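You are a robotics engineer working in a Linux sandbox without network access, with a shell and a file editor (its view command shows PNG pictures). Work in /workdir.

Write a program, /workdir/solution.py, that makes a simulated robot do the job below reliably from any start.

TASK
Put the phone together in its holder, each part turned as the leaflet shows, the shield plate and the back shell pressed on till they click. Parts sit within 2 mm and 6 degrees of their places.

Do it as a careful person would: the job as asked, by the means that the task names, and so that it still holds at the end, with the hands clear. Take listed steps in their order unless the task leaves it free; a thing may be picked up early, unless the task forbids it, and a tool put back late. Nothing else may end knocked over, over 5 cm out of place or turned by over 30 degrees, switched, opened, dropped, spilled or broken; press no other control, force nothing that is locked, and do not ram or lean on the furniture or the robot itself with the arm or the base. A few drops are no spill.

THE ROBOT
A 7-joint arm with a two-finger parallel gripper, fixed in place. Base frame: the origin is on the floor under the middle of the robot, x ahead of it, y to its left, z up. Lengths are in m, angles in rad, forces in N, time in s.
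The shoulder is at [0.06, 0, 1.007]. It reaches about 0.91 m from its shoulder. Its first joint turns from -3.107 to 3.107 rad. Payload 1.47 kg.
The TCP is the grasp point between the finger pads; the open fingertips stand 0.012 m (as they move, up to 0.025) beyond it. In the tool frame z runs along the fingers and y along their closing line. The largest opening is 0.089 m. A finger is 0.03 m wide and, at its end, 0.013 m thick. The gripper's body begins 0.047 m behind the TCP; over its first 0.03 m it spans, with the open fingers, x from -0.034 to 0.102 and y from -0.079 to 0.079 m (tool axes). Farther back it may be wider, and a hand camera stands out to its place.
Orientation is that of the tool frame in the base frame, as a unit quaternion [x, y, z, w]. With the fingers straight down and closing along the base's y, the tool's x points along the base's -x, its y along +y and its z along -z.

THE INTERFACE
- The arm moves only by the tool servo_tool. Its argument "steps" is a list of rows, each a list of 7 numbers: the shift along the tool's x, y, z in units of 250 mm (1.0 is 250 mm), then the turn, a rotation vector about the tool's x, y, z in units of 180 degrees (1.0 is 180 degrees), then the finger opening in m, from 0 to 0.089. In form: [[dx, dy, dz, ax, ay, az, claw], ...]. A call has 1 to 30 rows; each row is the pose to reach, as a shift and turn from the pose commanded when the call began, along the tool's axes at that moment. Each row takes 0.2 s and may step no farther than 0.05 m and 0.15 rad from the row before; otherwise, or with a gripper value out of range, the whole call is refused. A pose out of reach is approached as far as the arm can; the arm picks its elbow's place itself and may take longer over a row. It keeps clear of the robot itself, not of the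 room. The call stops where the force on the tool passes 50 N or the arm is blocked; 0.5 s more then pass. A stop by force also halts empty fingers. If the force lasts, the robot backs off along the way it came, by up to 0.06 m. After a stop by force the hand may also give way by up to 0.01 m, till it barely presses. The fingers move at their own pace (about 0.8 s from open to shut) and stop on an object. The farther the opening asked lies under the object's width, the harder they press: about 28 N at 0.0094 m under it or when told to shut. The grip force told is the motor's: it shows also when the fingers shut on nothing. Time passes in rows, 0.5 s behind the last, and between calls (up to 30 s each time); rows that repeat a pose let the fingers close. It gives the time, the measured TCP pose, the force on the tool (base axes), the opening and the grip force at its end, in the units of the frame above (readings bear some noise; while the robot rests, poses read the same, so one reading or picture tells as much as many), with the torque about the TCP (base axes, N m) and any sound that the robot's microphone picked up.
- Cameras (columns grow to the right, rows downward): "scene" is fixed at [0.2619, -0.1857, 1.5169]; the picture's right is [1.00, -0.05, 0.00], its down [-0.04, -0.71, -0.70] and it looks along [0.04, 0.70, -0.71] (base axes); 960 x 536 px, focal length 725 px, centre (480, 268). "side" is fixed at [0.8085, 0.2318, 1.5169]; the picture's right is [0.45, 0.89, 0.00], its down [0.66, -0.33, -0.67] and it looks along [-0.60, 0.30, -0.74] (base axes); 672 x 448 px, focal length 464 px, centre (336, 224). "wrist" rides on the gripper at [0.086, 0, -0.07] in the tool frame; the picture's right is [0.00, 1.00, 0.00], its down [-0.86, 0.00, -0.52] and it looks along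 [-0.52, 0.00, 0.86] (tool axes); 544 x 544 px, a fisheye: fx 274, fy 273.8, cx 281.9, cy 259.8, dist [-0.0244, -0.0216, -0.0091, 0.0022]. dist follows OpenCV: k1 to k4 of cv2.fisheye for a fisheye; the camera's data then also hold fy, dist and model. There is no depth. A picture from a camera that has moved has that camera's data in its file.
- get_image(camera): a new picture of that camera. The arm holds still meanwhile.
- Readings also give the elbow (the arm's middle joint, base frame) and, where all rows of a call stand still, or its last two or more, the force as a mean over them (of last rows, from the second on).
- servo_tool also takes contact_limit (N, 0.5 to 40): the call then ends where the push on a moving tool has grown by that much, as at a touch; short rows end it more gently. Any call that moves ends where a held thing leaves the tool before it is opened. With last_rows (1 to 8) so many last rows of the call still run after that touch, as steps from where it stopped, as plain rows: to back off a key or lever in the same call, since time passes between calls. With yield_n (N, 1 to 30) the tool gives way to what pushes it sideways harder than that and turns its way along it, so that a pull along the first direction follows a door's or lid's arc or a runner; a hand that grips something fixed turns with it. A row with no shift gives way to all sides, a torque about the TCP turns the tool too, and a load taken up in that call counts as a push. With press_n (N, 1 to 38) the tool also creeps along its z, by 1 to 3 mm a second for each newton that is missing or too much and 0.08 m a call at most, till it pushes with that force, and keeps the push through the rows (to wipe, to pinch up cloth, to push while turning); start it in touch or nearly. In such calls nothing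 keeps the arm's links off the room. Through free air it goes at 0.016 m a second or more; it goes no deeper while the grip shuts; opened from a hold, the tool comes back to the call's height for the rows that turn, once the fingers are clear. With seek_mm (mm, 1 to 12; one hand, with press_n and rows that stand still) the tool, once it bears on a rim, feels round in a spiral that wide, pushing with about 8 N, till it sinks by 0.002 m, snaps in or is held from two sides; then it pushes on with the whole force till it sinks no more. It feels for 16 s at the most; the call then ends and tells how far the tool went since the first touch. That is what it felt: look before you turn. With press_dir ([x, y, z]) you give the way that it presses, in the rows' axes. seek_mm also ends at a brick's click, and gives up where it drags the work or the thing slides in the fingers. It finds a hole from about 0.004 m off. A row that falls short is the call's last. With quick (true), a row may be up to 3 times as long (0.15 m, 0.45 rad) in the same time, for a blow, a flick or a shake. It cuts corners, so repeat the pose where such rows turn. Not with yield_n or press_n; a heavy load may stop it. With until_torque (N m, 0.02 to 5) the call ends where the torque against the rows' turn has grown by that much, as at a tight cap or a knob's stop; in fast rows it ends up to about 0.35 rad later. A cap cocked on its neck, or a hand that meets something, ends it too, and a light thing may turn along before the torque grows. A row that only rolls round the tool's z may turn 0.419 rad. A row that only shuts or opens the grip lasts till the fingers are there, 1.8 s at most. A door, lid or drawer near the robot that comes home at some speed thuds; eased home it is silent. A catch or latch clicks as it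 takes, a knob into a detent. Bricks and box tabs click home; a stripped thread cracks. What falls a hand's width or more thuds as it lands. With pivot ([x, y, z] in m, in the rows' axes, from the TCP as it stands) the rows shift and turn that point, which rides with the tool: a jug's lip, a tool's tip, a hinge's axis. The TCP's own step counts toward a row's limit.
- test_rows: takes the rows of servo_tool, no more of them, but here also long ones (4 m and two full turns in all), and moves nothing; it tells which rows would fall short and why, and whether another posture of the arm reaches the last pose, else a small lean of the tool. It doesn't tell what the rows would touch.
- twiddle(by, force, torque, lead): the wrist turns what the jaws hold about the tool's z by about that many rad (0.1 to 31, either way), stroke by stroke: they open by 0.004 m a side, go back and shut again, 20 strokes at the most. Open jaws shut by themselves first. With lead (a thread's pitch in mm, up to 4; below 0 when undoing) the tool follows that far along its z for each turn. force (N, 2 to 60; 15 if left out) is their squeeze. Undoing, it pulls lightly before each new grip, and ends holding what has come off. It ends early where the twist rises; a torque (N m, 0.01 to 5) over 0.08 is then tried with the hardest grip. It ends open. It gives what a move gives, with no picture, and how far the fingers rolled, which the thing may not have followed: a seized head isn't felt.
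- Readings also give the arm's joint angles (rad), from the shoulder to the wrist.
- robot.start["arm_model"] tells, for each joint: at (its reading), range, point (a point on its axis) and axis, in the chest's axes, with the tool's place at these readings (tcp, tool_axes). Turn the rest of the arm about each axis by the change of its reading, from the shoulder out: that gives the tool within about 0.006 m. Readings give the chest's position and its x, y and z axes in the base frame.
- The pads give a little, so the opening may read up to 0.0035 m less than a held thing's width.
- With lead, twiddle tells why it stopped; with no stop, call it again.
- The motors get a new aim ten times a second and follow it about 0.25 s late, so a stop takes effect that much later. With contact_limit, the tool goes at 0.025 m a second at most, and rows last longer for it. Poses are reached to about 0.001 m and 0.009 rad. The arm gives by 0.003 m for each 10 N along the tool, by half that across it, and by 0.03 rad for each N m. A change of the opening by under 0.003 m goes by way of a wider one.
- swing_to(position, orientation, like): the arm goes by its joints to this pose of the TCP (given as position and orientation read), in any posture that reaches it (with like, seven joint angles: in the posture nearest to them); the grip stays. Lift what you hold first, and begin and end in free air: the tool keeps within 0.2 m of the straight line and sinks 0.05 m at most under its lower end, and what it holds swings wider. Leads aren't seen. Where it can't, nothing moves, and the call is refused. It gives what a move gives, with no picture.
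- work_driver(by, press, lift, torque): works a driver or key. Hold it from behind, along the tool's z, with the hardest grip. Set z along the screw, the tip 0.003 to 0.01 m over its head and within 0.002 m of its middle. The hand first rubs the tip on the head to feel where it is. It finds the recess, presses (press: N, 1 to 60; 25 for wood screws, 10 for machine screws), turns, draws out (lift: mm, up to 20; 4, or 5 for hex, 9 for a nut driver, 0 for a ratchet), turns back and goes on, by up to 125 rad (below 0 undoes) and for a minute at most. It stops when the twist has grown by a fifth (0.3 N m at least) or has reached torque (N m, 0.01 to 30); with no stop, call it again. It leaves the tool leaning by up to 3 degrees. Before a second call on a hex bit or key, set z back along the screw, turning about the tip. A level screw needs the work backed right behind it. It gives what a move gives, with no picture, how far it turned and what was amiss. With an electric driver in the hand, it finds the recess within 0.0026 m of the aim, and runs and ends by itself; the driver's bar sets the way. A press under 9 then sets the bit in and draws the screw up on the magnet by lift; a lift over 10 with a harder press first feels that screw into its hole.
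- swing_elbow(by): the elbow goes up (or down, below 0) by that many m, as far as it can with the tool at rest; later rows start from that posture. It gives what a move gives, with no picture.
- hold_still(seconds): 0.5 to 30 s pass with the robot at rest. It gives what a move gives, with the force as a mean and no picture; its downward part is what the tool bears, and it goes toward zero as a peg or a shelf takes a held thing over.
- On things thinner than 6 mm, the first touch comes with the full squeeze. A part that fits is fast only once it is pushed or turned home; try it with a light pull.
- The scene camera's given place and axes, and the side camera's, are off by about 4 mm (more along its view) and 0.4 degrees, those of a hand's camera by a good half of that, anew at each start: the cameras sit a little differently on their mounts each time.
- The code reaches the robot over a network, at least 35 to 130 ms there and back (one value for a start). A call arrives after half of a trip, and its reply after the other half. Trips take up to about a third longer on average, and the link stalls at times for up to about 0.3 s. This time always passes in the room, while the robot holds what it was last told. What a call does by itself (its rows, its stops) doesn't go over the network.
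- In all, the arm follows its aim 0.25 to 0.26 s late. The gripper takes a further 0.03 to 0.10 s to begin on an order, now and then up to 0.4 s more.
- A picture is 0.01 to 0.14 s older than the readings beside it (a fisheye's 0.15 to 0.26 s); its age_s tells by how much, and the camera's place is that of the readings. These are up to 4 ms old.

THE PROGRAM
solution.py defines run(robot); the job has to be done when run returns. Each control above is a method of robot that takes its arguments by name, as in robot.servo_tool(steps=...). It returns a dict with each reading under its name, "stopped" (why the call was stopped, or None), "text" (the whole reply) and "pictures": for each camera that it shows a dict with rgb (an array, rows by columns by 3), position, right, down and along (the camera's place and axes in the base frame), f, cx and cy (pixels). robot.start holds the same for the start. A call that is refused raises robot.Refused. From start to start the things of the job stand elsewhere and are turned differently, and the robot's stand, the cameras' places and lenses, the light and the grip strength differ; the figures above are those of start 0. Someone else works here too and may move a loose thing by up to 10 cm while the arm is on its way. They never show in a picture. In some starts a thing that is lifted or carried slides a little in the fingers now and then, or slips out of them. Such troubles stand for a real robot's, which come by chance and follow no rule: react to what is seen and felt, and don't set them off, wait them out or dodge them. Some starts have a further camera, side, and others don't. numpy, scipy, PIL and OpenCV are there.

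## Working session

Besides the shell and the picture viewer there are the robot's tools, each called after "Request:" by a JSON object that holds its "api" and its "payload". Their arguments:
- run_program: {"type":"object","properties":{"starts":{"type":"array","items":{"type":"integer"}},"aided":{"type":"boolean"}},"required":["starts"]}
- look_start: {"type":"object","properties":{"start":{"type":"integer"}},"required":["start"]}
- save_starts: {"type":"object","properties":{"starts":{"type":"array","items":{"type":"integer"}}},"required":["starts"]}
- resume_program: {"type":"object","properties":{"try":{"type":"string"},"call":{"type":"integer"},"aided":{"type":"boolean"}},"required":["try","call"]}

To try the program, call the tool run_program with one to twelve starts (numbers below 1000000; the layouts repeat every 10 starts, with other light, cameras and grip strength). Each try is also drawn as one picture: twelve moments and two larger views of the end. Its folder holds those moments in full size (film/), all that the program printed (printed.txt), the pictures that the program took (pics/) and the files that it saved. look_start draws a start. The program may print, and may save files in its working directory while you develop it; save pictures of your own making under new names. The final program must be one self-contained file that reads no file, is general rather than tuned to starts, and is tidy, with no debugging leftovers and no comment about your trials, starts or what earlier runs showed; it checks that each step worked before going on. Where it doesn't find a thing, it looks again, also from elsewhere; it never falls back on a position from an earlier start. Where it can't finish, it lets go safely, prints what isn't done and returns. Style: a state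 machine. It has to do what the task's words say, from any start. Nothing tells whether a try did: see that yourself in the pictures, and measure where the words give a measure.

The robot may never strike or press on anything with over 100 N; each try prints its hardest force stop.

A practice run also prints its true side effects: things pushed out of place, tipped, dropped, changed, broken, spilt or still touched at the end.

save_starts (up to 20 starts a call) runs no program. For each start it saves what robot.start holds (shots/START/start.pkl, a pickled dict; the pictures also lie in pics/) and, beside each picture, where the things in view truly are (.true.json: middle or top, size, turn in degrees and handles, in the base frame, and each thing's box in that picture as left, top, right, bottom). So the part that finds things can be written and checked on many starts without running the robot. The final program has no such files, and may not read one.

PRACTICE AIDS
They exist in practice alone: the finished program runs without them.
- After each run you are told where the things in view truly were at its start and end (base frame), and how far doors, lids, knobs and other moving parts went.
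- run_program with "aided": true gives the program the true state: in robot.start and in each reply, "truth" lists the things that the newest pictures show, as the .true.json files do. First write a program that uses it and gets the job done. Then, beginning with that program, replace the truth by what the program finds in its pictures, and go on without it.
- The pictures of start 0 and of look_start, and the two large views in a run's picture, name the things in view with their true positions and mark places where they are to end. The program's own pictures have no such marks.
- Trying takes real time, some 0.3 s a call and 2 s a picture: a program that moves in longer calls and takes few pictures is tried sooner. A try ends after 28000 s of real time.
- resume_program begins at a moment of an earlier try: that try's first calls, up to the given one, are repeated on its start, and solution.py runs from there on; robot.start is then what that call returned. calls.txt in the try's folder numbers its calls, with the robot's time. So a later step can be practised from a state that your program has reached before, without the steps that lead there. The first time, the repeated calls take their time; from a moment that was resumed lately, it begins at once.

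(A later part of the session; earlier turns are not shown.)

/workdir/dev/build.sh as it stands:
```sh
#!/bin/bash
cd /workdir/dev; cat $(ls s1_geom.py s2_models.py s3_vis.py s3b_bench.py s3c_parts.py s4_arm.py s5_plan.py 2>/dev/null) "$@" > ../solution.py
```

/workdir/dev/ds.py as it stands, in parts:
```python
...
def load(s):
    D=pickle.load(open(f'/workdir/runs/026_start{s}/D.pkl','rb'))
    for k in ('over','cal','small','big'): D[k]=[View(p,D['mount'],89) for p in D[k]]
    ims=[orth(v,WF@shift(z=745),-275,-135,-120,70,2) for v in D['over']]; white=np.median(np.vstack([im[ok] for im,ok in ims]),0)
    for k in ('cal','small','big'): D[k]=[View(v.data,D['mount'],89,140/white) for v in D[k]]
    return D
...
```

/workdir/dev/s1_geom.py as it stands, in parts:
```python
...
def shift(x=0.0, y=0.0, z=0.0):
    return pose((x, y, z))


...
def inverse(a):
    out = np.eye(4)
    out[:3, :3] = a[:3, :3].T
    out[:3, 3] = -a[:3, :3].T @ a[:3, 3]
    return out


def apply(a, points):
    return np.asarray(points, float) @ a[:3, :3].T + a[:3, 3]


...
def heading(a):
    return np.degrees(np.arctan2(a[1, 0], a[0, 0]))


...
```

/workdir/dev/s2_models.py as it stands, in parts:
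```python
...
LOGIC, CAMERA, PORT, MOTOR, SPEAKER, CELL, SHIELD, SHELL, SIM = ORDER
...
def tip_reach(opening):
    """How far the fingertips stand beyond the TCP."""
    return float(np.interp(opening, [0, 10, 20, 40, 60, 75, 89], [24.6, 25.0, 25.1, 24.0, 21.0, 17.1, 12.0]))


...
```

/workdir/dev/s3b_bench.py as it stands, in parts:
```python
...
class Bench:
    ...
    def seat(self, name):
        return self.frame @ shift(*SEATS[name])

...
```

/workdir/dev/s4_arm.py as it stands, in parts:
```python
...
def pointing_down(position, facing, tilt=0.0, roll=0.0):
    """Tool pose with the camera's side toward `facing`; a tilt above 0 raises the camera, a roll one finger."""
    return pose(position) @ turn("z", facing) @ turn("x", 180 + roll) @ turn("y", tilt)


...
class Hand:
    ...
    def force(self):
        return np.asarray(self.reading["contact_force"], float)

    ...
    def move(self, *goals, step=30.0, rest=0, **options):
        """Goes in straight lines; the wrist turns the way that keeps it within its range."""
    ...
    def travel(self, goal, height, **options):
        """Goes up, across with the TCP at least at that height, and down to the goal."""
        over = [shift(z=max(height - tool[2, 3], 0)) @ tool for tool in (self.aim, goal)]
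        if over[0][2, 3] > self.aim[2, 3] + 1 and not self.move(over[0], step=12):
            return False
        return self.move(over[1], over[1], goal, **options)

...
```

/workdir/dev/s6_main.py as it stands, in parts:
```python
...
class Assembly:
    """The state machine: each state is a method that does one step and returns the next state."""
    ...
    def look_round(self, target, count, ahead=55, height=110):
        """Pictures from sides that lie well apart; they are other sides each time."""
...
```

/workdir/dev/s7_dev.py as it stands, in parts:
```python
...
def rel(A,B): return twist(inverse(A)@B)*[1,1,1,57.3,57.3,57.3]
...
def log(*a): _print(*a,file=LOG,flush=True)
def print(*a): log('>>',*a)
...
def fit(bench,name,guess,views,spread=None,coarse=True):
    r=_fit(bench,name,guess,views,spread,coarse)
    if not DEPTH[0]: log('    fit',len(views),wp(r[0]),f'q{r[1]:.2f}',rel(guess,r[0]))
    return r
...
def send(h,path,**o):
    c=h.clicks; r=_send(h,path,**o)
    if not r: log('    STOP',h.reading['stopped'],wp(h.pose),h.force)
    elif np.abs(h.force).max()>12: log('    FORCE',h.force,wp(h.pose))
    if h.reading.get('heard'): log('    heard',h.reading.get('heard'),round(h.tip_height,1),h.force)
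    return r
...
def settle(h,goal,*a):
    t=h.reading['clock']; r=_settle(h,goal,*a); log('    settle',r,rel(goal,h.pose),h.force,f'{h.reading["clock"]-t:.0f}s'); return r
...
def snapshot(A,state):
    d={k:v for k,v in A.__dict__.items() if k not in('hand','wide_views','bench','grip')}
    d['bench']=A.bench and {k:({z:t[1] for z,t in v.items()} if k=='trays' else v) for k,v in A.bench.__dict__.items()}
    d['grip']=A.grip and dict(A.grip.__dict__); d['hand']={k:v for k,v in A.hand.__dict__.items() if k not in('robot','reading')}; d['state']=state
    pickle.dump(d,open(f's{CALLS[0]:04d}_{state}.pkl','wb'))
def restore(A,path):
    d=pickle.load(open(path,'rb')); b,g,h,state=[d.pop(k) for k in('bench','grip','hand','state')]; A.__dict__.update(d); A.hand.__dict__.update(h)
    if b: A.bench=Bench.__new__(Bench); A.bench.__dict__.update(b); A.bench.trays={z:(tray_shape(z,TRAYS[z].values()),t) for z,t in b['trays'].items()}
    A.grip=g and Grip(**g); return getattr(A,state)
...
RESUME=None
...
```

Request:
{"api": "run_program", "payload": {"starts": [100,42]}}

```text
start 100: the program ran to its end; ended at 0 s after 0 calls; force stops 0; side effects: none; picture: runs/028_start100/film.png
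truly, at the start (base frame, m): logic board middle [0.143, 0.658, 0.753], turned -49.0 degrees; camera block middle [0.187, 0.601, 0.751], turned -46.0 degrees; port board middle [0.086, 0.616, 0.755], turned -34.0 degrees; coin motor middle [0.094, 0.557, 0.747], turned -21.0 degrees; small loudspeaker middle [0.144, 0.578, 0.752], turned -66.0 degrees; pouch cell middle [0.341, 0.236, 0.756], turned -45.0 degrees; sim carrier middle [0.075, 0.518, 0.746], turned -43.0 degrees; shield plate middle [0.41, 0.303, 0.755], turned -44.0 degrees; back shell middle [0.471, 0.366, 0.756], turned -45.0 degrees; empty phone frame middle [0.283, 0.467, 0.772], turned -45.0 degrees
truly, at the end (base frame, m): logic board middle [0.143, 0.658, 0.753], turned -49.0 degrees; camera block middle [0.187, 0.601, 0.751], turned -46.0 degrees; port board middle [0.086, 0.616, 0.755], turned -34.0 degrees; coin motor middle [0.094, 0.557, 0.747], turned -21.0 degrees; small loudspeaker middle [0.144, 0.578, 0.752], turned -66.0 degrees; pouch cell middle [0.341, 0.236, 0.756], turned -45.0 degrees; sim carrier middle [0.075, 0.518, 0.746], turned -43.0 degrees; shield plate middle [0.41, 0.303, 0.755], turned -44.0 degrees; back shell middle [0.471, 0.366, 0.756], turned -45.0 degrees; empty phone frame middle [0.283, 0.467, 0.772], turned -45.0 degrees
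Traceback (most recent call last):
  File "solution.py", line 1604, in run
    try: A.run()
         ~~~~~^^
  File "solution.py", line 1206, in run
    state = state()
  File "solution.py", line 1591, in g
    log(f'{k} {A.name} call {CALLS[0]} pic {PICS[0]+1} t{A.hand.reading["clock"]:.0f}'); snapshot(A,k)
                                                                                         ~~~~~~~~^^^^^
  File "solution.py", line 1582, in snapshot
    pickle.dump(d,open(f's{CALLS[0]:04d}_{state}.pkl','wb'))
    ~~~~~~~~~~~^^^^^^^^^^^^^^^^^^^^^^^^^^^^^^^^^^^^^^^^^^^^^
AttributeError: Can't get local object 'traced.<locals>.g'

 LEFT ['logic board'] cpu 1

start 42: the program ran to its end; ended at 0 s after 0 calls; force stops 0; side effects: none; picture: runs/028_start42/film.png
truly, at the start (base frame, m): logic board middle [0.134, 0.672, 0.755], turned -45.0 degrees; camera block middle [0.131, 0.603, 0.748], turned -73.0 degrees; port board middle [0.082, 0.62, 0.755], turned -45.0 degrees; coin motor middle [0.094, 0.578, 0.747], turned -44.0 degrees; small loudspeaker middle [0.143, 0.56, 0.755], turned -45.0 degrees; pouch cell middle [0.346, 0.234, 0.756], turned -48.0 degrees; sim carrier middle [0.057, 0.545, 0.746], turned -47.0 degrees; shield plate middle [0.403, 0.307, 0.755], turned -53.0 degrees; back shell middle [0.473, 0.359, 0.756], turned -45.0 degrees; empty phone frame middle [0.283, 0.467, 0.772], turned -45.0 degrees; leaflet middle [0.396, 0.708, 0.873], turned -47.0 degrees
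truly, at the end (base frame, m): logic board middle [0.134, 0.672, 0.755], turned -45.0 degrees; camera block middle [0.131, 0.603, 0.748], turned -73.0 degrees; port board middle [0.082, 0.62, 0.755], turned -45.0 degrees; coin motor middle [0.094, 0.578, 0.747], turned -44.0 degrees; small loudspeaker middle [0.143, 0.56, 0.755], turned -45.0 degrees; pouch cell middle [0.346, 0.234, 0.756], turned -48.0 degrees; sim carrier middle [0.057, 0.545, 0.746], turned -47.0 degrees; shield plate middle [0.403, 0.307, 0.755], turned -53.0 degrees; back shell middle [0.473, 0.359, 0.756], turned -45.0 degrees; empty phone frame middle [0.283, 0.467, 0.772], turned -45.0 degrees; leaflet middle [0.396, 0.708, 0.873], turned -47.0 degrees
Traceback (most recent call last):
  File "solution.py", line 1604, in run
    try: A.run()
         ~~~~~^^
  File "solution.py", line 1206, in run
    state = state()
  File "solution.py", line 1591, in g
    log(f'{k} {A.name} call {CALLS[0]} pic {PICS[0]+1} t{A.hand.reading["clock"]:.0f}'); snapshot(A,k)
                                                                                         ~~~~~~~~^^^^^
  File "solution.py", line 1582, in snapshot
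    pickle.dump(d,open(f's{CALLS[0]:04d}_{state}.pkl','wb'))
    ~~~~~~~~~~~^^^^^^^^^^^^^^^^^^^^^^^^^^^^^^^^^^^^^^^^^^^^^
AttributeError: Can't get local object 'traced.<locals>.g'

 LEFT ['logic board'] cpu 1
```

```bash
cd /workdir/dev; sed -i "s/if k not in('hand','wide_views','bench','grip')}/if k not in('hand','wide_views','bench','grip') and not callable(v)}/" s7_dev.py; ./build.sh s6_main.py s7_dev.py; wc -l ../solution.py
```

```text
1607 ../solution.py
```

Request:
{"api": "run_program", "payload": {"starts": [100,42]}}

```text
start 100: the program ran to its end; ended at 1196 s after 798 calls; force stops 0; side effects: none; picture: runs/029_start100/film.png
truly, at the start (base frame, m): logic board middle [0.143, 0.658, 0.753], turned -49.0 degrees; camera block middle [0.187, 0.601, 0.751], turned -46.0 degrees; port board middle [0.086, 0.616, 0.755], turned -34.0 degrees; coin motor middle [0.094, 0.557, 0.747], turned -21.0 degrees; small loudspeaker middle [0.144, 0.578, 0.752], turned -66.0 degrees; pouch cell middle [0.341, 0.236, 0.756], turned -45.0 degrees; sim carrier middle [0.075, 0.518, 0.746], turned -43.0 degrees; shield plate middle [0.41, 0.303, 0.755], turned -44.0 degrees; back shell middle [0.471, 0.366, 0.756], turned -45.0 degrees; empty phone frame middle [0.283, 0.467, 0.772], turned -45.0 degrees
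truly, at the end (base frame, m): logic board middle [0.246, 0.494, 0.774], turned -45.0 degrees; camera block middle [0.266, 0.513, 0.774], turned -45.0 degrees; port board middle [0.315, 0.425, 0.772], turned -45.0 degrees; small loudspeaker middle [0.315, 0.425, 0.774], turned -46.0 degrees; pouch cell middle [0.288, 0.462, 0.773], turned -45.0 degrees; sim carrier middle [0.238, 0.487, 0.771], turned -45.0 degrees; shield plate middle [0.283, 0.467, 0.776], turned -44.0 degrees; back shell middle [0.283, 0.467, 0.776], turned -45.0 degrees; empty phone frame middle [0.283, 0.467, 0.772], turned -45.0 degrees; leaflet middle [0.418, 0.727, 0.873], turned -59.0 degrees
<find_bench><calibrate><survey>|log:ipsipli|cam:ipsipsipli|por:ipli|coi:ipsipli|lou:ipsiplip<back_off>ip<back_off>ip<back_off>ipl<lost>i|pou:ipli|shi:ipli<press>|bac:ipli<press>|sim:ipsip<insert><push_home>|Non:<finish> OK [] cpu 155

start 42: the program ran to its end; ended at 901 s after 615 calls; force stops 0; side effects: none; picture: runs/029_start42/film.png
truly, at the start (base frame, m): logic board middle [0.134, 0.672, 0.755], turned -45.0 degrees; camera block middle [0.131, 0.603, 0.748], turned -73.0 degrees; port board middle [0.082, 0.62, 0.755], turned -45.0 degrees; coin motor middle [0.094, 0.578, 0.747], turned -44.0 degrees; small loudspeaker middle [0.143, 0.56, 0.755], turned -45.0 degrees; pouch cell middle [0.346, 0.234, 0.756], turned -48.0 degrees; sim carrier middle [0.057, 0.545, 0.746], turned -47.0 degrees; shield plate middle [0.403, 0.307, 0.755], turned -53.0 degrees; back shell middle [0.473, 0.359, 0.756], turned -45.0 degrees; empty phone frame middle [0.283, 0.467, 0.772], turned -45.0 degrees; leaflet middle [0.396, 0.708, 0.873], turned -47.0 degrees
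truly, at the end (base frame, m): logic board middle [0.246, 0.494, 0.774], turned -45.0 degrees; camera block middle [0.266, 0.512, 0.774], turned -45.0 degrees; port board middle [0.315, 0.425, 0.772], turned -45.0 degrees; small loudspeaker middle [0.315, 0.425, 0.774], turned -45.0 degrees; pouch cell middle [0.288, 0.462, 0.773], turned -45.0 degrees; sim carrier middle [0.238, 0.487, 0.771], turned -45.0 degrees; shield plate middle [0.283, 0.467, 0.776], turned -45.0 degrees; back shell middle [0.283, 0.467, 0.776], turned -45.0 degrees; empty phone frame middle [0.283, 0.467, 0.772], turned -45.0 degrees; leaflet middle [0.396, 0.708, 0.873], turned -47.0 degrees
<find_bench><calibrate><survey>|log:ipli|cam:ipsipli|por:ipli|coi:ipsipli|lou:ipli|pou:ipli|shi:ipli<press>|bac:ipli<press>i<press>|sim:ipsip<insert><push_home>|Non:<finish> OK [] cpu 89
```

```bash
cd /workdir
ls runs/029_start100 | head -5; cut -c1-170 runs/029_start100/log.txt | sed -n '1,200p' | grep -v "settle\|^next_part\|^part_done\|>> " | head -175
```

```text
calls.txt
film
film.png
log.txt
pics
find_bench logic board call 0 pic 1 t0
calibrate logic board call 5 pic 3 t14
survey logic board call 25 pic 10 t47
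    locate logic board (-234.7,36.5,52.0|-4/25)
    locate camera block (-162.8,29.5,50.4|180/91)
    locate port board (-244.8,-33.5,53.9|11/0)
    locate loudspeaker (-176.1,-19.3,50.2|-21/37)
    locate coin motor (-198.0,-70.3,44.9|-101/8)
    locate sim carrier (-182.8,-110.5,45.0|2/2)
    locate back shell (205.0,61.6,52.8|-0/2)
    locate shield plate (205.7,-26.7,53.4|1/1)
    locate pouch cell (204.9,-122.5,53.5|0/0)
inspect logic board call 45 pic 17 t122
    fit 3 (-234.7,36.4,51.8|-4/25) q0.27 [ 0.11 -0.09 -0.13 -0.14  0.17 -0.22]
pick logic board call 56 pic 20 t151
    plan f177 t10 r2 a-0 d8.7 o7 > (-249.1,39.1,53.2|-0/0)
    fit 1 (-235.1,36.4,51.9|-4/24) q0.24 [-0.41  0.   -0.04  0.02 -0.74 -0.05]
    grip 29.9 -> 37.9 22.2N tip 748.1 [ 1.5 -0.2  2.2]
set_down logic board call 65 pic 21 t172
    grip 42.9 -> 43.4 0.1N tip 750.1 [-0.3  0.4  0.5]
inspect logic board call 70 pic 21 t180
    fit 2 (-249.2,40.1,53.4|0/0) q0.27 [-0.17  0.95  0.2  -0.37 -0.22  0.09]
pick logic board call 77 pic 23 t192
    plan f90 t0 r-0 a0 d9.7 o7 > (-45.2,-7.4,72.2|0/0)
    fit 1 (-249.1,39.8,53.2|-0/0) q0.24 [ 0.14 -0.31  0.03 -0.11  0.   -0.2 ]
    grip 25.5 -> 34.3 22.2N tip 745.8 [ 0.   0.6 -0.5]
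    fit 1 (-249.6,39.7,53.3|1/1) q0.35 [-0.37 -0.37  0.09 -1.28  0.29  1.13]
lay_in logic board call 93 pic 25 t211
    fit 1 (-44.6,-7.5,89.1|0/0) q0.37 [ 0.64 -0.03  0.04 -0.03 -0.31 -0.15]
    grip 38.7 -> 38.4 0.2N tip 776.3 [ 0.1  0.  -0.2]
inspect logic board call 123 pic 26 t239
    fit 2 (-45.6,-7.2,72.5|0/2) q0.41 [-0.38  0.19  0.32  0.54 -1.45  0.15]
    SEAT logic board True [0.44 0.14 0.89] [-0.38  0.19  0.32  0.54 -1.45  0.15]
inspect camera block call 130 pic 28 t251
    fit 3 (-162.8,29.7,49.7|-1/92) q0.40 [-0.01 -0.76 -0.24  1.3  -0.36  0.34]
pick camera block call 141 pic 31 t270
    plan f-91 t-5 r-0 a-10 d8.9 o7 > (-203.8,22.7,44.2|-120/0)
    fit 1 (-162.7,30.0,50.2|-1/93) q0.34 [ 0.14  0.51 -0.29  0.17 -0.34 -0.27]
    grip 17.5 -> 26.2 27.0N tip 746.5 [-0.3 -0.1  2.4]
set_down camera block call 158 pic 32 t302
    grip 31.2 -> 31.2 0.6N tip 744.6 [ 0.  -0.4  3.1]
inspect camera block call 166 pic 32 t316
    fit 2 (-203.3,22.3,44.4|-120/3) q0.20 [ 0.04  0.64  0.27 -2.64 -0.38  0.08]
pick camera block call 173 pic 34 t330
    plan f60 t0 r-0 a0 d5.2 o7 > (-164.1,39.0,53.2|-0/0)
    fit 1 (-203.1,22.4,44.2|-120/0) q0.30 [-0.12  0.01  0.   -0.   -0.02  0.19]
    grip 8.3 -> 11.7 9.9N tip 745.2 [ 0.6 -0.5  1.6]
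set_down camera block call 188 pic 35 t348
    grip 16.7 -> 16.3 0.1N tip 754.5 [ 1.   0.6 -0.1]
inspect camera block call 197 pic 35 t362
    fit 2 (-164.3,39.5,53.4|-0/2) q0.28 [-0.24  0.5   0.23 -1.68  0.12  0.  ]
pick camera block call 204 pic 37 t374
    plan f180 t0 r-0 a0 d13.1 o8 > (-44.6,19.9,70.1|0/0)
    fit 1 (-164.0,39.6,53.2|-0/0) q0.27 [ 0.32 -0.01 -0.02 -0.   -0.    0.08]
    grip 3.3 -> 11.7 20.8N tip 745.1 [0.4 0.7 0.2]
    fit 1 (-164.0,39.0,53.2|0/0) q0.50 [ 0.31  0.19 -0.   -0.32  0.09  0.28]
lay_in camera block call 214 pic 39 t390
    fit 1 (-43.5,20.7,87.3|-0/0) q0.50 [ 0.02 -0.07 -0.04 -0.17 -0.04 -0.47]
    grip 16.7 -> 16.4 0.0N tip 775.5 [-0.9  0.1  0.6]
inspect camera block call 232 pic 40 t408
    fit 2 (-45.0,19.8,70.8|0/2) q0.21 [-0.4  -0.07  0.73 -2.07 -0.25  0.26]
    SEAT camera block True [0.41 0.27 0.98] [-0.4  -0.07  0.73 -2.07 -0.25  0.26]
inspect port board call 238 pic 42 t418
    fit 2 (-244.9,-33.5,53.7|11/1) q0.43 [-0.16 -0.02  0.51 -0.14  0.83  0.25]
pick port board call 245 pic 44 t431
    plan f-169 t0 r-0 a0 d8.4 o7 > (51.9,-7.3,70.2|0/0)
    fit 1 (-245.1,-33.6,53.2|11/0) q0.36 [-0.17 -0.05  0.   -0.   -0.01  0.22]
    grip 30.0 -> 38.0 21.8N tip 745.6 [ 0.6 -0.1 -0.2]
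    fit 1 (-244.9,-33.0,53.1|11/0) q0.30 [ 0.17  0.36 -0.02 -0.05  0.05 -0.17]
lay_in port board call 257 pic 46 t445
    fit 1 (52.3,-7.6,88.1|1/1) q0.32 [ 0.03 -0.23  0.07  1.09  1.03  0.69]
    grip 43.0 -> 42.8 0.1N tip 776.7 [ 1.  -0.2  0.6]
inspect port board call 277 pic 47 t465
    fit 2 (51.9,-7.6,70.9|0/1) q0.40 [-0.01 -0.26  0.7   1.11  0.96  0.18]
    SEAT port board True [0.27 0.19 1.17] [-0.01 -0.26  0.7   1.11  0.96  0.18]
inspect coin motor call 284 pic 49 t477
    fit 2 (-197.7,-70.6,44.2|-68/8) q0.30 [ 0.44  0.23  0.03 -1.08 -7.7  32.67]
pick coin motor call 291 pic 51 t490
    plan f90 t0 r-0 a0 d3.5 o7 > (-249.3,-100.9,53.2|-0/0)
    fit 1 (-197.5,-69.8,44.2|-73/0) q0.36 [-0.41  0.34  0.   -0.   -0.   -4.47]
    push True (-198.0,-71.3,70.0|90/180) 744.9 [ 1.4 -3.1  5.4]
    grip 6.9 -> 10.3 8.9N tip 745.1 [ 0.1 -1.1  4.4]
set_down coin motor call 308 pic 52 t513
    STOP stopped in row 5: the force on the tool changed by as much as was asked; the commanded pose now lies on the row's line, as far along as the tool got (-248.5,-102
    grip 15.3 -> 15.5 0.0N tip 753.8 [ 0.4 -0.1 -0.6]
inspect coin motor call 313 pic 52 t520
    fit 2 (-248.5,-101.6,53.3|13/4) q0.30 [ 0.83 -0.77  0.11 -3.75  2.45 13.37]
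pick coin motor call 320 pic 54 t532
    plan f90 t0 r-0 a0 d11.2 o9 > (52.1,19.2,71.5|0/0)
    fit 1 (-248.6,-101.7,53.2|13/0) q0.34 [-0.23 -0.15  0.   -0.    0.   -0.62]
    grip 1.9 -> 10.2 21.2N tip 745.1 [-2.3  0.6  0.9]
    fit 1 (-249.0,-100.9,53.2|2/0) q0.26 [ 0.36  0.58 -0.    0.09  0.03  1.74]
lay_in coin motor call 333 pic 56 t551
    fit 1 (52.6,19.4,89.1|-1/0) q0.40 [-0.01  0.01  0.21 -0.39 -0.11 -0.91]
    grip 15.2 -> 14.6 0.1N tip 777.2 [ 0.2 -0.7  0. ]
inspect coin motor call 344 pic 57 t565
    fit 2 (51.4,18.7,71.1|-57/4) q0.31 [ -0.67  -0.5   -0.34  -3.86  -2.26 -57.32]
    SEAT coin motor True [0.76 0.   0.03] [ -0.67  -0.5   -0.34  -3.86  -2.26 -57.32]
inspect loudspeaker call 350 pic 59 t575
    fit 3 (-176.1,-19.4,49.8|-21/36) q0.15 [-0.2  -0.07 -0.38  0.19  0.15 -0.05]
pick loudspeaker call 361 pic 62 t595
    plan f159 t-5 r0 a-4 d10.4 o7 > (-164.2,-34.0,53.2|-0/0)
    fit 1 (-176.5,-19.2,50.5|-21/36) q0.17 [-0.    0.07  0.85  0.47  0.26  0.1 ]
    grip 29.9 -> 38.1 21.7N tip 746.5 [-0.5  2.5  2.3]
set_down loudspeaker call 370 pic 63 t612
    grip 43.1 -> 43.1 0.0N tip 750.9 [-0.2 -1.3 -0.5]
inspect loudspeaker call 376 pic 63 t621
    fit 2 (-163.7,-34.0,53.9|-0/1) q0.11 [ 0.48 -0.    0.69  0.22  0.76 -0.16]
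pick loudspeaker call 383 pic 65 t633
    plan f90 t0 r-0 a0 d10.2 o7 > (51.9,-7.3,71.9|0/0)
    fit 1 (-163.8,-34.4,53.2|-1/0) q0.20 [-0.09 -0.37  0.01 -0.07 -0.   -0.4 ]
    grip 11.9 -> 19.8 21.2N tip 745.7 [0.1 0.3 0.4]
    fit 1 (-163.3,-34.4,53.2|0/0) q0.30 [-0.05 -0.44  0.01 -0.27  0.1   0.55]
lay_in loudspeaker call 391 pic 67 t646
    fit 1 (53.4,-6.9,87.1|-1/1) q0.29 [ 0.01  0.   -0.34 -0.17  0.29 -0.52]
    grip 24.9 -> 24.9 0.1N tip 777.3 [0.4 0.4 0.2]
inspect loudspeaker call 415 pic 68 t669
    fit 2 (50.4,-7.4,73.7|-6/8) q0.16 [-1.47 -0.05  1.86 -0.11  7.71 -6.  ]
    SEAT loudspeaker False [ 1.31 -6.04  3.31] [-1.47 -0.05  1.86 -0.11  7.71 -6.  ]
pick loudspeaker call 421 pic 70 t679
    plan f174 t0 r1 a0 d1.0 o7 > (51.9,-7.3,71.9|0/0)
    fit 1 (50.5,-7.6,73.9|-6/8) q0.31 [ 0.12 -0.24  0.19 -0.62  0.47  0.08]
    push False (50.6,-7.6,100.4|174/180) 777.2 [ 0.7 -0.6  1.6]
    grip 34.9 -> 35.9 2.8N tip 777.2 [ 0.6 -0.2  4.3]
back_off loudspeaker call 432 pic 71 t703
    grip 41.9 -> 42.1 0.0N tip 777.8 [-0.4  0.  -0.3]
inspect loudspeaker call 434 pic 71 t706
    fit 3 (49.8,-7.5,73.5|-5/8) q0.21 [-0.54 -0.24 -0.34 -0.29  0.64  0.78]
    SEAT loudspeaker False [ 1.91 -5.26  3.21] [-2.07 -0.23  1.6  -0.31  8.37 -5.2 ]
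pick loudspeaker call 444 pic 74 t723
    plan f-5 t0 r-1 a0 d0.7 o7 > (51.9,-7.3,71.9|0/0)
    fit 1 (49.7,-7.4,73.9|-5/9) q0.18 [-0.13  0.09  0.41  0.3   0.55 -0.04]
    push True (49.8,-6.9,100.5|-5/180) 777.2 [ 1.8 -0.5  2.4]
    grip 34.9 -> 36.1 2.8N tip 777.3 [1.  0.7 4.5]
back_off loudspeaker call 453 pic 75 t741
    grip 42.1 -> 42.6 0.2N tip 778.2 [0.3 0.2 0.4]
inspect loudspeaker call 455 pic 75 t744
    fit 3 (48.7,-7.7,73.7|-3/9) q0.26 [-1.11 -0.23  0.11  0.07  0.15  2.31]
    SEAT loudspeaker False [ 3.01 -2.92  3.41] [-3.17 -0.35  1.87 -0.07  8.52 -2.9 ]
pick loudspeaker call 465 pic 78 t761
    plan f177 t-10 r0 a6 d1.1 o7 > (51.9,-7.3,71.9|0/0)
    fit 1 (48.8,-7.7,74.0|-3/8) q0.37 [ 0.03 -0.03  0.28 -0.32 -0.91 -0.11]
    push False (49.4,-7.8,101.5|177/170) 778.3 [-0.1  0.2  0.5]
    STOP stopped in row 4: the held thing left the tool; the commanded pose is now the measured one (49.4,-6.4,104.0|177/170) [-0.5 -0.6  1. ]
    grip 34.9 -> 34.5 0.9N tip 779.7 [-0.5 -0.6  1. ]
back_off loudspeaker call 477 pic 79 t782
    grip 40.5 -> 40.4 0.0N tip 780.0 [-0.4  0.1 -0.2]
inspect loudspeaker call 479 pic 79 t785
    fit 3 (49.3,-7.5,73.6|1/9) q0.21 [ 0.64  0.22 -0.04 -0.63  0.35  3.63]
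    SEAT loudspeaker False [2.35 0.74 3.35] [-2.54 -0.17  1.73 -0.43  8.88  0.77]
pick loudspeaker call 489 pic 82 t802
    plan f1 t10 r-0 a-6 d0.9 o7 > (51.9,-7.3,71.9|0/0)
    fit 1 (49.3,-7.4,73.6|1/8) q0.19 [-0.03  0.1  -0.06  0.52 -0.75  0.07]
    push False (50.6,-7.8,101.8|1/170) 778.6 [ 0.5  1.3 -0.1]
    grip 34.9 -> 38.6 10.4N tip 777.7 [-2.9 -1.5  0.7]
    fit 1 (49.2,-7.6,73.7|1/9) q0.22 [-0.14  1.01  0.03  0.03  0.47  0.1 ]
lay_in loudspeaker call 499 pic 84 t820
lost loudspeaker call 501 pic 84 t823
inspect loudspeaker call 502 pic 84 t824
    fit 2 (52.5,-7.5,72.0|-1/0) q0.13 [ 0.84  0.14  0.32 -0.32 -0.09 -0.82]
    SEAT loudspeaker True [ 0.69 -0.56  0.29] [ 0.68 -0.14  0.17 -0.32 -0.09 -0.56]
```

View /workdir/runs/029_start100/film.png

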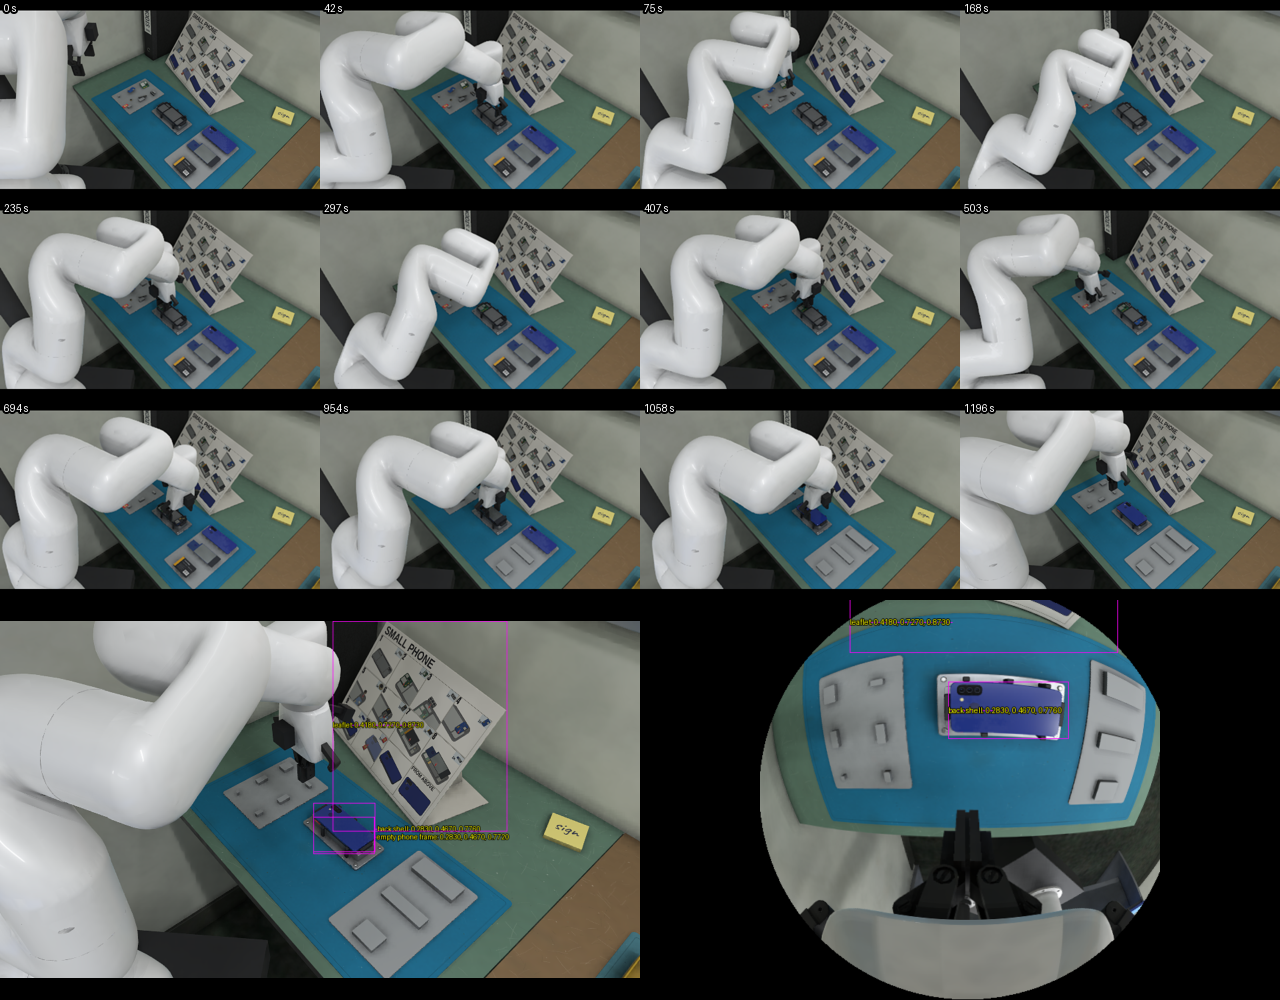

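```bash
cd /workdir; grep -h -A12 '"leaflet"' shots/0/pics/*.true.json | tr -d ' \n' | grep -o '"leaflet".\{0,120\}' | head -1; cut -c1-150 runs/029_start100/log.txt | sed -n '/^inspect pouch/,$p' | grep -v "^next_part\|^part_done\|>> \|plan\|^inspect\|^pick"; echo; grep "SEAT\|heard\|push\|STOP\|FORCE" runs/029_start42/log.txt | cut -c1-150; grep -h "settle" runs/029_start*/log.txt | awk '{print $2, $NF}' | tr '\n' ' '
```

```text
    fit 2 (204.7,-122.3,53.3|0/0) q0.50 [-0.13  0.18  0.13  0.16  0.08  0.04]
    fit 1 (204.7,-122.5,53.2|0/0) q0.50 [-0.01 -0.19  0.04  0.03  0.02 -0.08]
    settle True [ 0.31  0.18  0.04  0.08  0.41 -0.16] [ 0.3 -0.6  0.7] 1s
    grip 57.0 -> 65.2 21.6N tip 745.7 [-0.6  0.1  0.1]
    fit 1 (204.6,-122.6,53.3|0/0) q0.64 [-0.27 -0.27  0.1  -0.27 -0.03  0.32]
lay_in pouch cell call 525 pic 90 t864
    fit 1 (7.7,-0.9,87.3|0/0) q0.60 [ 0.06  0.07  0.3   0.02 -0.04  0.11]
    settle True [-0.37 -0.47  0.4  -0.11 -0.08  0.06] [ 0.4  0.2 -0.1] 22s
    grip 70.2 -> 70.2 0.0N tip 777.3 [-0.4  0.8  0.1]
    fit 2 (6.7,-0.3,70.5|-1/1) q0.60 [-0.02  0.01  0.31  0.42  0.29 -0.77]
    SEAT pouch cell True [ 0.01 -0.77  0.65] [-0.02  0.01  0.31  0.42  0.29 -0.77]
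    fit 2 (205.7,-26.7,53.6|1/0) q0.40 [ 0.02  0.04  0.45  0.04  0.03 -0.09]
    fit 1 (206.0,-26.7,53.2|0/0) q0.31 [ 0.3  -0.09  0.05 -0.03 -0.19 -0.1 ]
    settle True [-0.17 -0.   -0.14 -0.   -0.   -0.  ] [ 0.4  0.5 -0.2] 2s
    grip 44.3 -> 52.1 21.6N tip 745.5 [-0.2 -0.3  2.2]
    fit 1 (205.9,-26.6,53.2|0/0) q0.44 [ 0.28 -0.18  0.07 -0.41 -0.24 -0.1 ]
lay_in shield plate call 585 pic 97 t938
    fit 1 (-0.2,-0.8,83.1|0/0) q0.53 [-0.82  0.25 -4.74 -0.12  0.28 -0.17]
    settle True [-0.15  0.16 -0.49  0.09  0.23 -0.14] [-0.4 -0.2  3. ] 13s
    grip 57.7 -> 57.3 0.0N tip 776.8 [-0.7 -0.2  0.7]
    fit 2 (-0.3,-0.3,77.0|0/2) q0.59 [-0.23  0.03  2.07 -1.91  0.21  0.02]
    SEAT shield plate True [0.23 0.01 3.15] [-0.23  0.03  2.07 -1.91  0.21  0.02]
press shield plate call 614 pic 100 t971
    heard snap 776.4 [-0.2  0.4  1.9]
    FORCE [-2.6 -5.2 12.9] (-1.3,1.2,100.7|-180/180)
    FORCE [-2.3 -3.4 13.6] (-1.3,1.2,100.6|-180/180)
    FORCE [-2.9 -4.3 14.6] (-1.3,1.2,100.6|-180/180)
    push True (-1.3,1.2,100.6|-180/180) 776.0 [-2.9 -4.3 14.6]
    fit 2 (205.0,61.7,53.4|-0/1) q0.46 [0.01 0.12 0.24 1.08 0.58 0.02]
    fit 1 (205.4,61.6,53.2|-1/0) q0.95 [ 0.34 -0.06  0.   -0.04 -0.05 -0.28]
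    settle True [-0.42  0.43  0.17 -0.34  0.39  0.21] [-0.4 -0.1  0.8] 1s
    grip 52.0 -> 60.0 22.2N tip 745.5 [0.  0.4 2. ]
    fit 1 (204.9,62.5,53.2|-0/1) q0.73 [-0.13  0.37  0.03 -0.78 -0.06 -0.11]
lay_in back shell call 647 pic 104 t1020
    fit 1 (-1.5,0.8,87.8|-0/0) q0.79 [-0.26 -0.39 -0.08  1.12 -0.29 -0.13]
    settle False [ 0.26  0.09 -1.   -0.29 -0.17  0.15] [ 2.6 -0.6  3.9] 23s
    grip 65.0 -> 65.3 0.0N tip 776.7 [-0.3 -0.5  0.1]
    fit 2 (-0.0,-0.1,74.6|0/0) q0.47 [ 0.03  0.17  1.58 -0.26  0.24  0.08]
    SEAT back shell True [0.18 0.08 1.98] [ 0.03  0.17  1.58 -0.26  0.24  0.08]
press back shell call 690 pic 107 t1065
    heard snap 777.9 [-0.6 -0.9  3.5]
    FORCE [-0.5 -4.3 12.6] (-0.8,-0.1,102.2|-180/180)
    FORCE [-3.1 -5.7 14.8] (-0.9,-0.1,102.2|-180/180)
    push True (-0.9,-0.1,102.2|-180/180) 777.6 [-3.1 -5.7 14.8]
    fit 2 (-182.7,-110.8,44.7|2/2) q0.21 [ 0.03 -0.29  0.52 -1.72 -0.29  0.01]
    fit 1 (-182.8,-111.1,44.2|2/0) q0.30 [-0.03 -0.33  0.01 -0.07  0.   -0.08]
    settle False [-0.09 -0.37 -1.06 -0.18 -0.45 -0.07] [-1.   0.2  4.1] 6s
    push True (-182.4,-126.9,70.2|92/180) 745.3 [-1.2  0.4  4.7]
    grip 13.7 -> 17.3 8.7N tip 745.1 [-0.3 -0.8  5.4]
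set_down sim carrier call 727 pic 110 t1113
    settle True [-0.11 -0.07 -0.6   0.26  0.09 -0.2 ] [ 0.4  0.6 -0.4] 2s
    grip 22.3 -> 22.8 0.0N tip 755.2 [0.3 0.1 0. ]
    fit 2 (-164.9,-100.7,53.2|2/1) q0.22 [-0.63  0.29  0.07 -1.12 -0.27  1.92]
    fit 1 (-165.1,-100.8,53.2|2/0) q0.26 [-0.14 -0.13  0.01 -0.04  0.   -0.02]
    settle True [ 0.34  0.02 -0.26 -0.01 -0.26  0.17] [-0.7  1.5  2.6] 2s
    grip 8.7 -> 17.0 20.6N tip 745.1 [ 0.3 -1.   3. ]
    fit 1 (-164.4,-100.5,53.2|3/1) q0.36 [-0.17  0.12  0.05 -1.19  0.04  1.52]
insert sim carrier call 752 pic 114 t1149
    fit 1 (-46.7,-47.7,70.0|0/0) q0.32 [-0.27 -0.01  0.25  0.2   0.06  0.09]
    settle True [-0.04 -0.13 -0.27 -0.15 -0.1   0.31] [ 1.1 -0.1  0. ] 3s
    grip 22.0 -> 22.2 0.1N tip 761.5 [-0.9 -0.1  0.7]
push_home sim carrier call 773 pic 115 t1172
    grip 0.0 -> 0.0 22.5N tip 780.5 [-0.1 -0.9 -0.5]
    settle True [ 0.2  -0.18  0.07  0.13 -0.32 -0.12] [0.5 0.6 0.2] 2s
    push True (-46.0,-46.5,90.2|90/179) 765.6 [-4.  -3.4  1.9]
finish None call 797 pic 115 t1194

    SEAT logic board True [0.54 0.23 0.82] [-0.47  0.26  0.27  1.19 -0.72  0.24]
    SEAT camera block True [0.36 0.51 1.28] [ 0.11  0.38  1.16  0.73 -0.26  0.51]
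    SEAT port board True [0.33 0.33 1.39] [0.24 0.18 0.71 0.76 3.06 0.31]
    push True (-212.2,-55.6,70.0|91/180) 744.9 [ 0.9 -1.6  5.6]
    STOP stopped in row 5: the force on the tool changed by as much as was asked; the commanded pose now lies on the row's line, as far along as the t
    SEAT coin motor True [0.46 0.   0.63] [-0.05  0.41  0.28 -0.5  -4.14  4.76]
    SEAT loudspeaker True [ 0.51 -0.16  0.49] [-0.25  0.46  0.21  0.11  1.43 -0.16]
    SEAT pouch cell True [ 0.56 -0.1   0.66] [-0.55  0.08  0.43  0.5  -0.02 -0.1 ]
    SEAT shield plate True [0.54 0.91 2.47] [-0.54  0.03  1.86 -1.1  -0.11  0.91]
    heard snap 776.8 [-0.2 -1.1  3.3]
    FORCE [-2.6 -4.8 12.2] (-0.4,-1.3,100.9|-180/180)
    FORCE [-2.7 -6.4 14.1] (-0.6,-1.6,100.6|-180/180)
    push True (-0.6,-1.6,100.6|-180/180) 776.0 [-2.7 -6.4 14.1]
    heard pop 781.0 [ 0.  -0.5 -0.4]
    SEAT back shell True [0.2  1.24 3.38] [ 0.19 -0.04  2.97  0.16  0.29  1.24]
    FORCE [-0.9 -4.8 14.4] (-0.6,-1.1,104.0|180/180)
    push True (-0.6,-1.1,104.0|180/180) 779.4 [-0.9 -4.8 14.4]
    SEAT back shell True [0.3  0.13 1.76] [-0.28  0.13  1.46 -0.    0.26  0.13]
    heard snap 777.9 [-0.2 -0.6  1.6]
    FORCE [-2.  -6.8 15. ] (-0.1,-2.3,102.2|-180/180)
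    push True (-0.1,-2.3,102.2|-180/180) 777.6 [-2.  -6.8 15. ]
    push True (-215.4,-104.9,70.2|88/180) 745.3 [ 0.1 -3.1  5.6]
push_home sim carrier call 585 pic 89 t873
    push True (-45.7,-46.4,91.4|91/179) 766.8 [-5.4 -5.6  3.6]
True 1s True 0s False 6s True 19s False 6s True 2s False 6s True 2s True 1s True 10s True 3s True 11s False 6s True 3s True 4s True 2s True 1s True 0s True 14s True 1s True 1s True 3s True 1s True 1s True 22s True 2s True 13s True 1s False 23s False 6s True 2s True 2s True 3s True 2s True 2s True 5s False 6s True 0s True 2s False 24s True 1s True 2s False 6s True 5s True 2s False 6s True 1s True 0s True 16s True 5s False 24s True 6s True 2s False 6s True 2s True 6s True 12s False 5s 
```

```bash
cd /workdir; sed -n '/^lay_in shield/,/^next_part sim/p' runs/029_start42/log.txt | cut -c1-150; ls runs/029_start42 | grep press; head -3 runs/029_start42/calls.txt | cut -c1-200; grep -rl "pop" runs/0[012][0-8]_*/printed.txt | head; python3 - <<'E'
import json,glob
for f in glob.glob('/workdir/shots/0/pics/*.true.json'):
    for t in json.load(open(f))['things']:
        if 'leaf' in t['name']: print(t)
E
```

```text
lay_in shield plate call 373 pic 69 t601
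    fit 1 (-1.5,-2.0,88.0|-0/1) q0.43 [-0.57  0.26  0.71 -0.33  0.36 -0.58]
    settle False [-0.11  1.22 -0.11 -0.11 -0.06 -0.1 ] [-0.4 -0.6  2.1] 24s
    grip 57.4 -> 57.2 0.0N tip 777.6 [ 0.  -0.2  0.2]
inspect shield plate call 409 pic 70 t635
    fit 2 (-0.7,-0.3,77.1|1/1) q0.48 [-0.54  0.03  1.86 -1.1  -0.11  0.91]
    SEAT shield plate True [0.54 0.91 2.47] [-0.54  0.03  1.86 -1.1  -0.11  0.91]
press shield plate call 415 pic 72 t646
    heard snap 776.8 [-0.2 -1.1  3.3]
    FORCE [-2.6 -4.8 12.2] (-0.4,-1.3,100.9|-180/180)
    FORCE [-2.7 -6.4 14.1] (-0.6,-1.6,100.6|-180/180)
    push True (-0.6,-1.6,100.6|-180/180) 776.0 [-2.7 -6.4 14.1]
    heard pop 781.0 [ 0.  -0.5 -0.4]
part_done shield plate call 429 pic 72 t663
>> The shield plate is in its place.
next_part back shell call 429 pic 72 t663
inspect back shell call 429 pic 72 t663
    fit 2 (210.9,57.4,53.4|0/1) q0.49 [ 0.34 -0.19 -0.    0.78  0.03  0.16]
pick back shell call 436 pic 74 t676
    plan f-180 t0 r-0 a0 d11.7 o7 > (-0.2,-0.3,73.3|0/0)
    fit 1 (211.4,57.7,53.4|0/0) q0.93 [ 0.51  0.34  0.   -0.03 -0.01 -0.3 ]
    settle True [ 0.23  0.14 -0.18  0.26  0.02  0.16] [0.2 0.2 0.3] 6s
    grip 52.0 -> 60.2 27.4N tip 745.9 [-0.5  1.  -0.2]
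    fit 1 (211.2,57.4,53.4|0/0) q0.75 [ 0.29 -0.01 -0.01  0.35 -0.02 -0.42]
lay_in back shell call 452 pic 76 t699
    fit 1 (-1.0,-3.6,84.7|0/2) q0.86 [ 0.07 -0.17 -0.88  1.71 -0.56 -0.41]
    settle True [ 0.16 -0.01 -0.04  0.09  0.2  -0.16] [ 0.2 -0.1  0.5] 2s
    grip 65.2 -> 64.9 0.0N tip 778.9 [ 1.  -0.2  0. ]
inspect back shell call 460 pic 77 t711
    fit 2 (0.0,-0.3,76.2|1/0) q0.44 [ 0.19 -0.04  2.97  0.16  0.29  1.24]
    SEAT back shell True [0.2  1.24 3.38] [ 0.19 -0.04  2.97  0.16  0.29  1.24]
press back shell call 467 pic 79 t722
    FORCE [-0.9 -4.8 14.4] (-0.6,-1.1,104.0|180/180)
    push True (-0.6,-1.1,104.0|180/180) 779.4 [-0.9 -4.8 14.4]
inspect back shell call 480 pic 79 t739
    fit 2 (-0.4,-0.2,74.7|0/0) q0.41 [-0.46  0.18 -1.51 -0.16 -0.04 -1.11]
    SEAT back shell True [0.3  0.13 1.76] [-0.28  0.13  1.46 -0.    0.26  0.13]
press back shell call 486 pic 81 t750
    heard snap 777.9 [-0.2 -0.6  1.6]
    FORCE [-2.  -6.8 15. ] (-0.1,-2.3,102.2|-180/180)
    push True (-0.1,-2.3,102.2|-180/180) 777.6 [-2.  -6.8 15. ]
part_done back shell call 501 pic 81 t768
>> The back shell is in its place.
next_part sim carrier call 501 pic 81 t768
s0415_press.pkl
s0467_press.pkl
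s0486_press.pkl
1 7.2 s servo_tool
2 7.3 s get_image
3 12.0 s servo_tool
```

```bash
cd /workdir/dev; cat > x0.py <<'E'
def begin(robot,path):
    robot.start=dict(robot.start,pictures={c:robot.get_image(camera=c)['pictures'][c] for c in('scene','wrist')})
    A=Assembly(robot); restore(A,'/workdir/runs/'+path); return A,A.hand,A.bench
def extra(h): return [l for l in h.reading['text'].split('\n') if not l.split(':')[0] in ('clock','position','orientation','contact_force','ft_torque','grip_width','grasp_force','joint angles','elbow','chest position','chest axes',"joints allow a turn about the tool's z of")]
def tip(h,B): return apply(inverse(B.frame)@h.pose,[0,0,tip_reach(h.opening)])
def see(A,name,n=2):
    B=A.bench; S=B.seat(name); P,q=fit(B,name,S@shift(z=1),A.look_round(S[:3,3],n)); _print('SEE',rel(S,P),round(q,2)); return P
E
cat > x1.py <<'E'
def run(robot):
    A,h,B=begin(robot,'029_start42/s0415_press.pkl'); F=B.frame
    def press(x,y,force):
        h.claw=0; G=pointing_down(apply(F,[x,y,11.5+tip_reach(0)]),heading(F)+180)
        h.travel(shift(z=10)@G,A.cruise); h.move(G,step=3); h.settle(G,.3,.5,8)
        for k in range(14):
            h.send([shift(z=-.7)@h.aim]*3); _print(' ',tip(h,B),h.force@F[:3,:3],np.array(h.reading['ft_torque']),extra(h))
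            if h.force[2]>force: break
        for k in range(6):
            h.send([shift(z=1)@h.aim]*3); _print('  up',tip(h,B),h.force@F[:3,:3],extra(h))
            if h.force[2]<.5 and k>1: break
        h.move(shift(z=10)@G); _print(extra(h)); see(A,SHIELD)
    press(0,0,4.5); press(0,0,14)
E
./build.sh s6_main.py s7_dev.py x0.py x1.py
```

```text
(no output)
```

Request:
{"api": "resume_program", "payload": {"try": "029_start42", "call": 415}}

```text
start 42: the program ran to its end; ended at 731 s after 65 calls; force stops 0; side effects: none; picture: runs/030_start42/film.png
truly, at the start (base frame, m): logic board middle [0.134, 0.672, 0.755], turned -45.0 degrees; camera block middle [0.131, 0.603, 0.748], turned -73.0 degrees; port board middle [0.082, 0.62, 0.755], turned -45.0 degrees; coin motor middle [0.094, 0.578, 0.747], turned -44.0 degrees; small loudspeaker middle [0.143, 0.56, 0.755], turned -45.0 degrees; pouch cell middle [0.346, 0.234, 0.756], turned -48.0 degrees; sim carrier middle [0.057, 0.545, 0.746], turned -47.0 degrees; shield plate middle [0.403, 0.307, 0.755], turned -53.0 degrees; back shell middle [0.473, 0.359, 0.756], turned -45.0 degrees; empty phone frame middle [0.283, 0.467, 0.772], turned -45.0 degrees; leaflet middle [0.396, 0.708, 0.873], turned -47.0 degrees
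truly, at the end (base frame, m): logic board middle [0.245, 0.494, 0.774], turned -45.0 degrees; camera block middle [0.265, 0.512, 0.774], turned -45.0 degrees; port board middle [0.314, 0.425, 0.772], turned -45.0 degrees; small loudspeaker middle [0.314, 0.425, 0.774], turned -45.0 degrees; pouch cell middle [0.287, 0.462, 0.773], turned -45.0 degrees; sim carrier middle [0.057, 0.545, 0.746], turned -47.0 degrees; shield plate middle [0.282, 0.467, 0.776], turned -45.0 degrees; back shell middle [0.473, 0.359, 0.756], turned -45.0 degrees; empty phone frame middle [0.282, 0.467, 0.772], turned -45.0 degrees; leaflet middle [0.396, 0.708, 0.873], turned -47.0 degrees
01 -0.01 -0.01] ['mean force: [-0.02, 0.06, 0.66]']
  [-0.64  0.57  8.68] [0.08 1.34 2.3 ] [-0.02 -0.03  0.01] ['mean force: [-0.2, -0.13, 2.23]']
  [-0.71  0.65  8.58] [-0.   -0.14  4.4 ] [-0.04  0.01 -0.02] ['mean force: [-0.16, -1.19, 4.6]']
  [-0.78  0.72  8.58] [-0.57 -1.27  4.6 ] [-0.01  0.03 -0.04] ['mean force: [-0.18, -0.52, 4.31]']
  up [-0.78  0.86  8.58] [ 0.21 -0.21  4.3 ] ['mean force: [-0.38, -0.62, 4.78]']
  up [-0.85  0.93  8.58] [ 0.07 -0.5   4.  ] ['mean force: [-0.19, -0.29, 3.05]']
  up [-0.5   0.29  9.28] [0.   0.28 0.1 ] ['mean force: [0.14, 0.01, 0.81]']
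[]
SEE [-0.23 -2.09  1.98 -0.1   0.03  0.59] 0.4
  [-0.15 -0.77 10.68] [-0.71 -0.56 -0.3 ] [-0.01 -0.02  0.  ] ['mean force: [-0.19, -0.15, 0.17]']
  [ 0.55 -1.76  9.68] [0.42 0.14 0.  ] [ 0.02  0.   -0.05] ['mean force: [0.04, 0.13, -0.03]']
  [ 1.19 -0.85  9.78] [0.28 0.28 0.6 ] [-0.04 -0.01  0.02] ['mean force: [0.45, 0.34, 0.12]']
  [0.49 0.15 8.08] [0.07 0.35 1.7 ] [ 0.02 -0.01  0.01] ['mean force: [0.66, 0.38, 0.96]', 'heard: snap']
  [0.49 0.   8.08] [-0.56  1.42  1.9 ] [ 0.   -0.01 -0.01] ['mean force: [1.06, 0.63, 1.76]']
  [0.49 0.   7.88] [0.07 0.07 4.9 ] [-0.02 -0.01  0.  ] ['mean force: [-0.3, -0.98, 4.24]']
  [0.42 0.08 7.78] [ 0.63 -1.77  6.9 ] [-0.05  0.    0.04] ['mean force: [-0.7, -1.82, 6.86]']
  [0.37 0.21 7.78] [ 1.06 -1.21  6.9 ] [-0.03  0.01 -0.01] ['mean force: [0.69, -1.36, 6.46]']
  [0.37 0.21 7.78] [0.64 0.35 6.7 ] [-0.01  0.    0.02] ['mean force: [0.5, -1.06, 7.52]']
  [0.37 0.26 7.78] [ 1.83 -2.55  8.1 ] [-0.04  0.    0.03] ['mean force: [0.2, -2.52, 8.48]']
  [0.37 0.4  7.68] [ 1.97 -1.85 10.3 ] [-0.05 -0.01  0.01] ['mean force: [-0.09, -3.72, 10.29]']
  [0.31 0.42 7.68] [ 1.62 -2.34 10.8 ] [-0.07  0.   -0.03] ['mean force: [-0.42, -2.56, 11.22]']
  [0.31 0.56 7.68] [ 1.82 -3.83 11.6 ] [-0.06  0.01  0.02] ['mean force: [-1.49, -2.66, 11.67]']
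  [0.38 0.64 7.58] [ 1.54 -4.25 13.2 ] [-0.08  0.02 -0.05] ['mean force: [-2.13, -3.67, 13.96]']
  up [0.38 0.64 7.68] [ 0.84 -2.97 12.3 ] ['mean force: [-1.31, -3.16, 11.88]']
  up [0.38 0.64 7.68] [ 0.7  -2.55 10.1 ] ['mean force: [-1.24, -2.29, 10.02]']
  up [0.31 0.56 7.78] [1.77 0.35 7.4 ] ['mean force: [0.43, -1.1, 7.9]']
  up [0.31 0.56 7.88] [ 1.06 -0.64  6.1 ] ['mean force: [0.83, 0.24, 5.77]']
  up [0.38 0.49 7.88] [0.99 1.13 4.  ] ['mean force: [1.28, 1.03, 3.99]']
  up [ 0.37 -0.35  7.98] [1.49 1.48 2.2 ] ['mean force: [1.11, 0.99, 2.42]']
['heard: pop']
SEE [-0.66  0.11  0.9  -1.06  0.65 -0.39] 0.48
```

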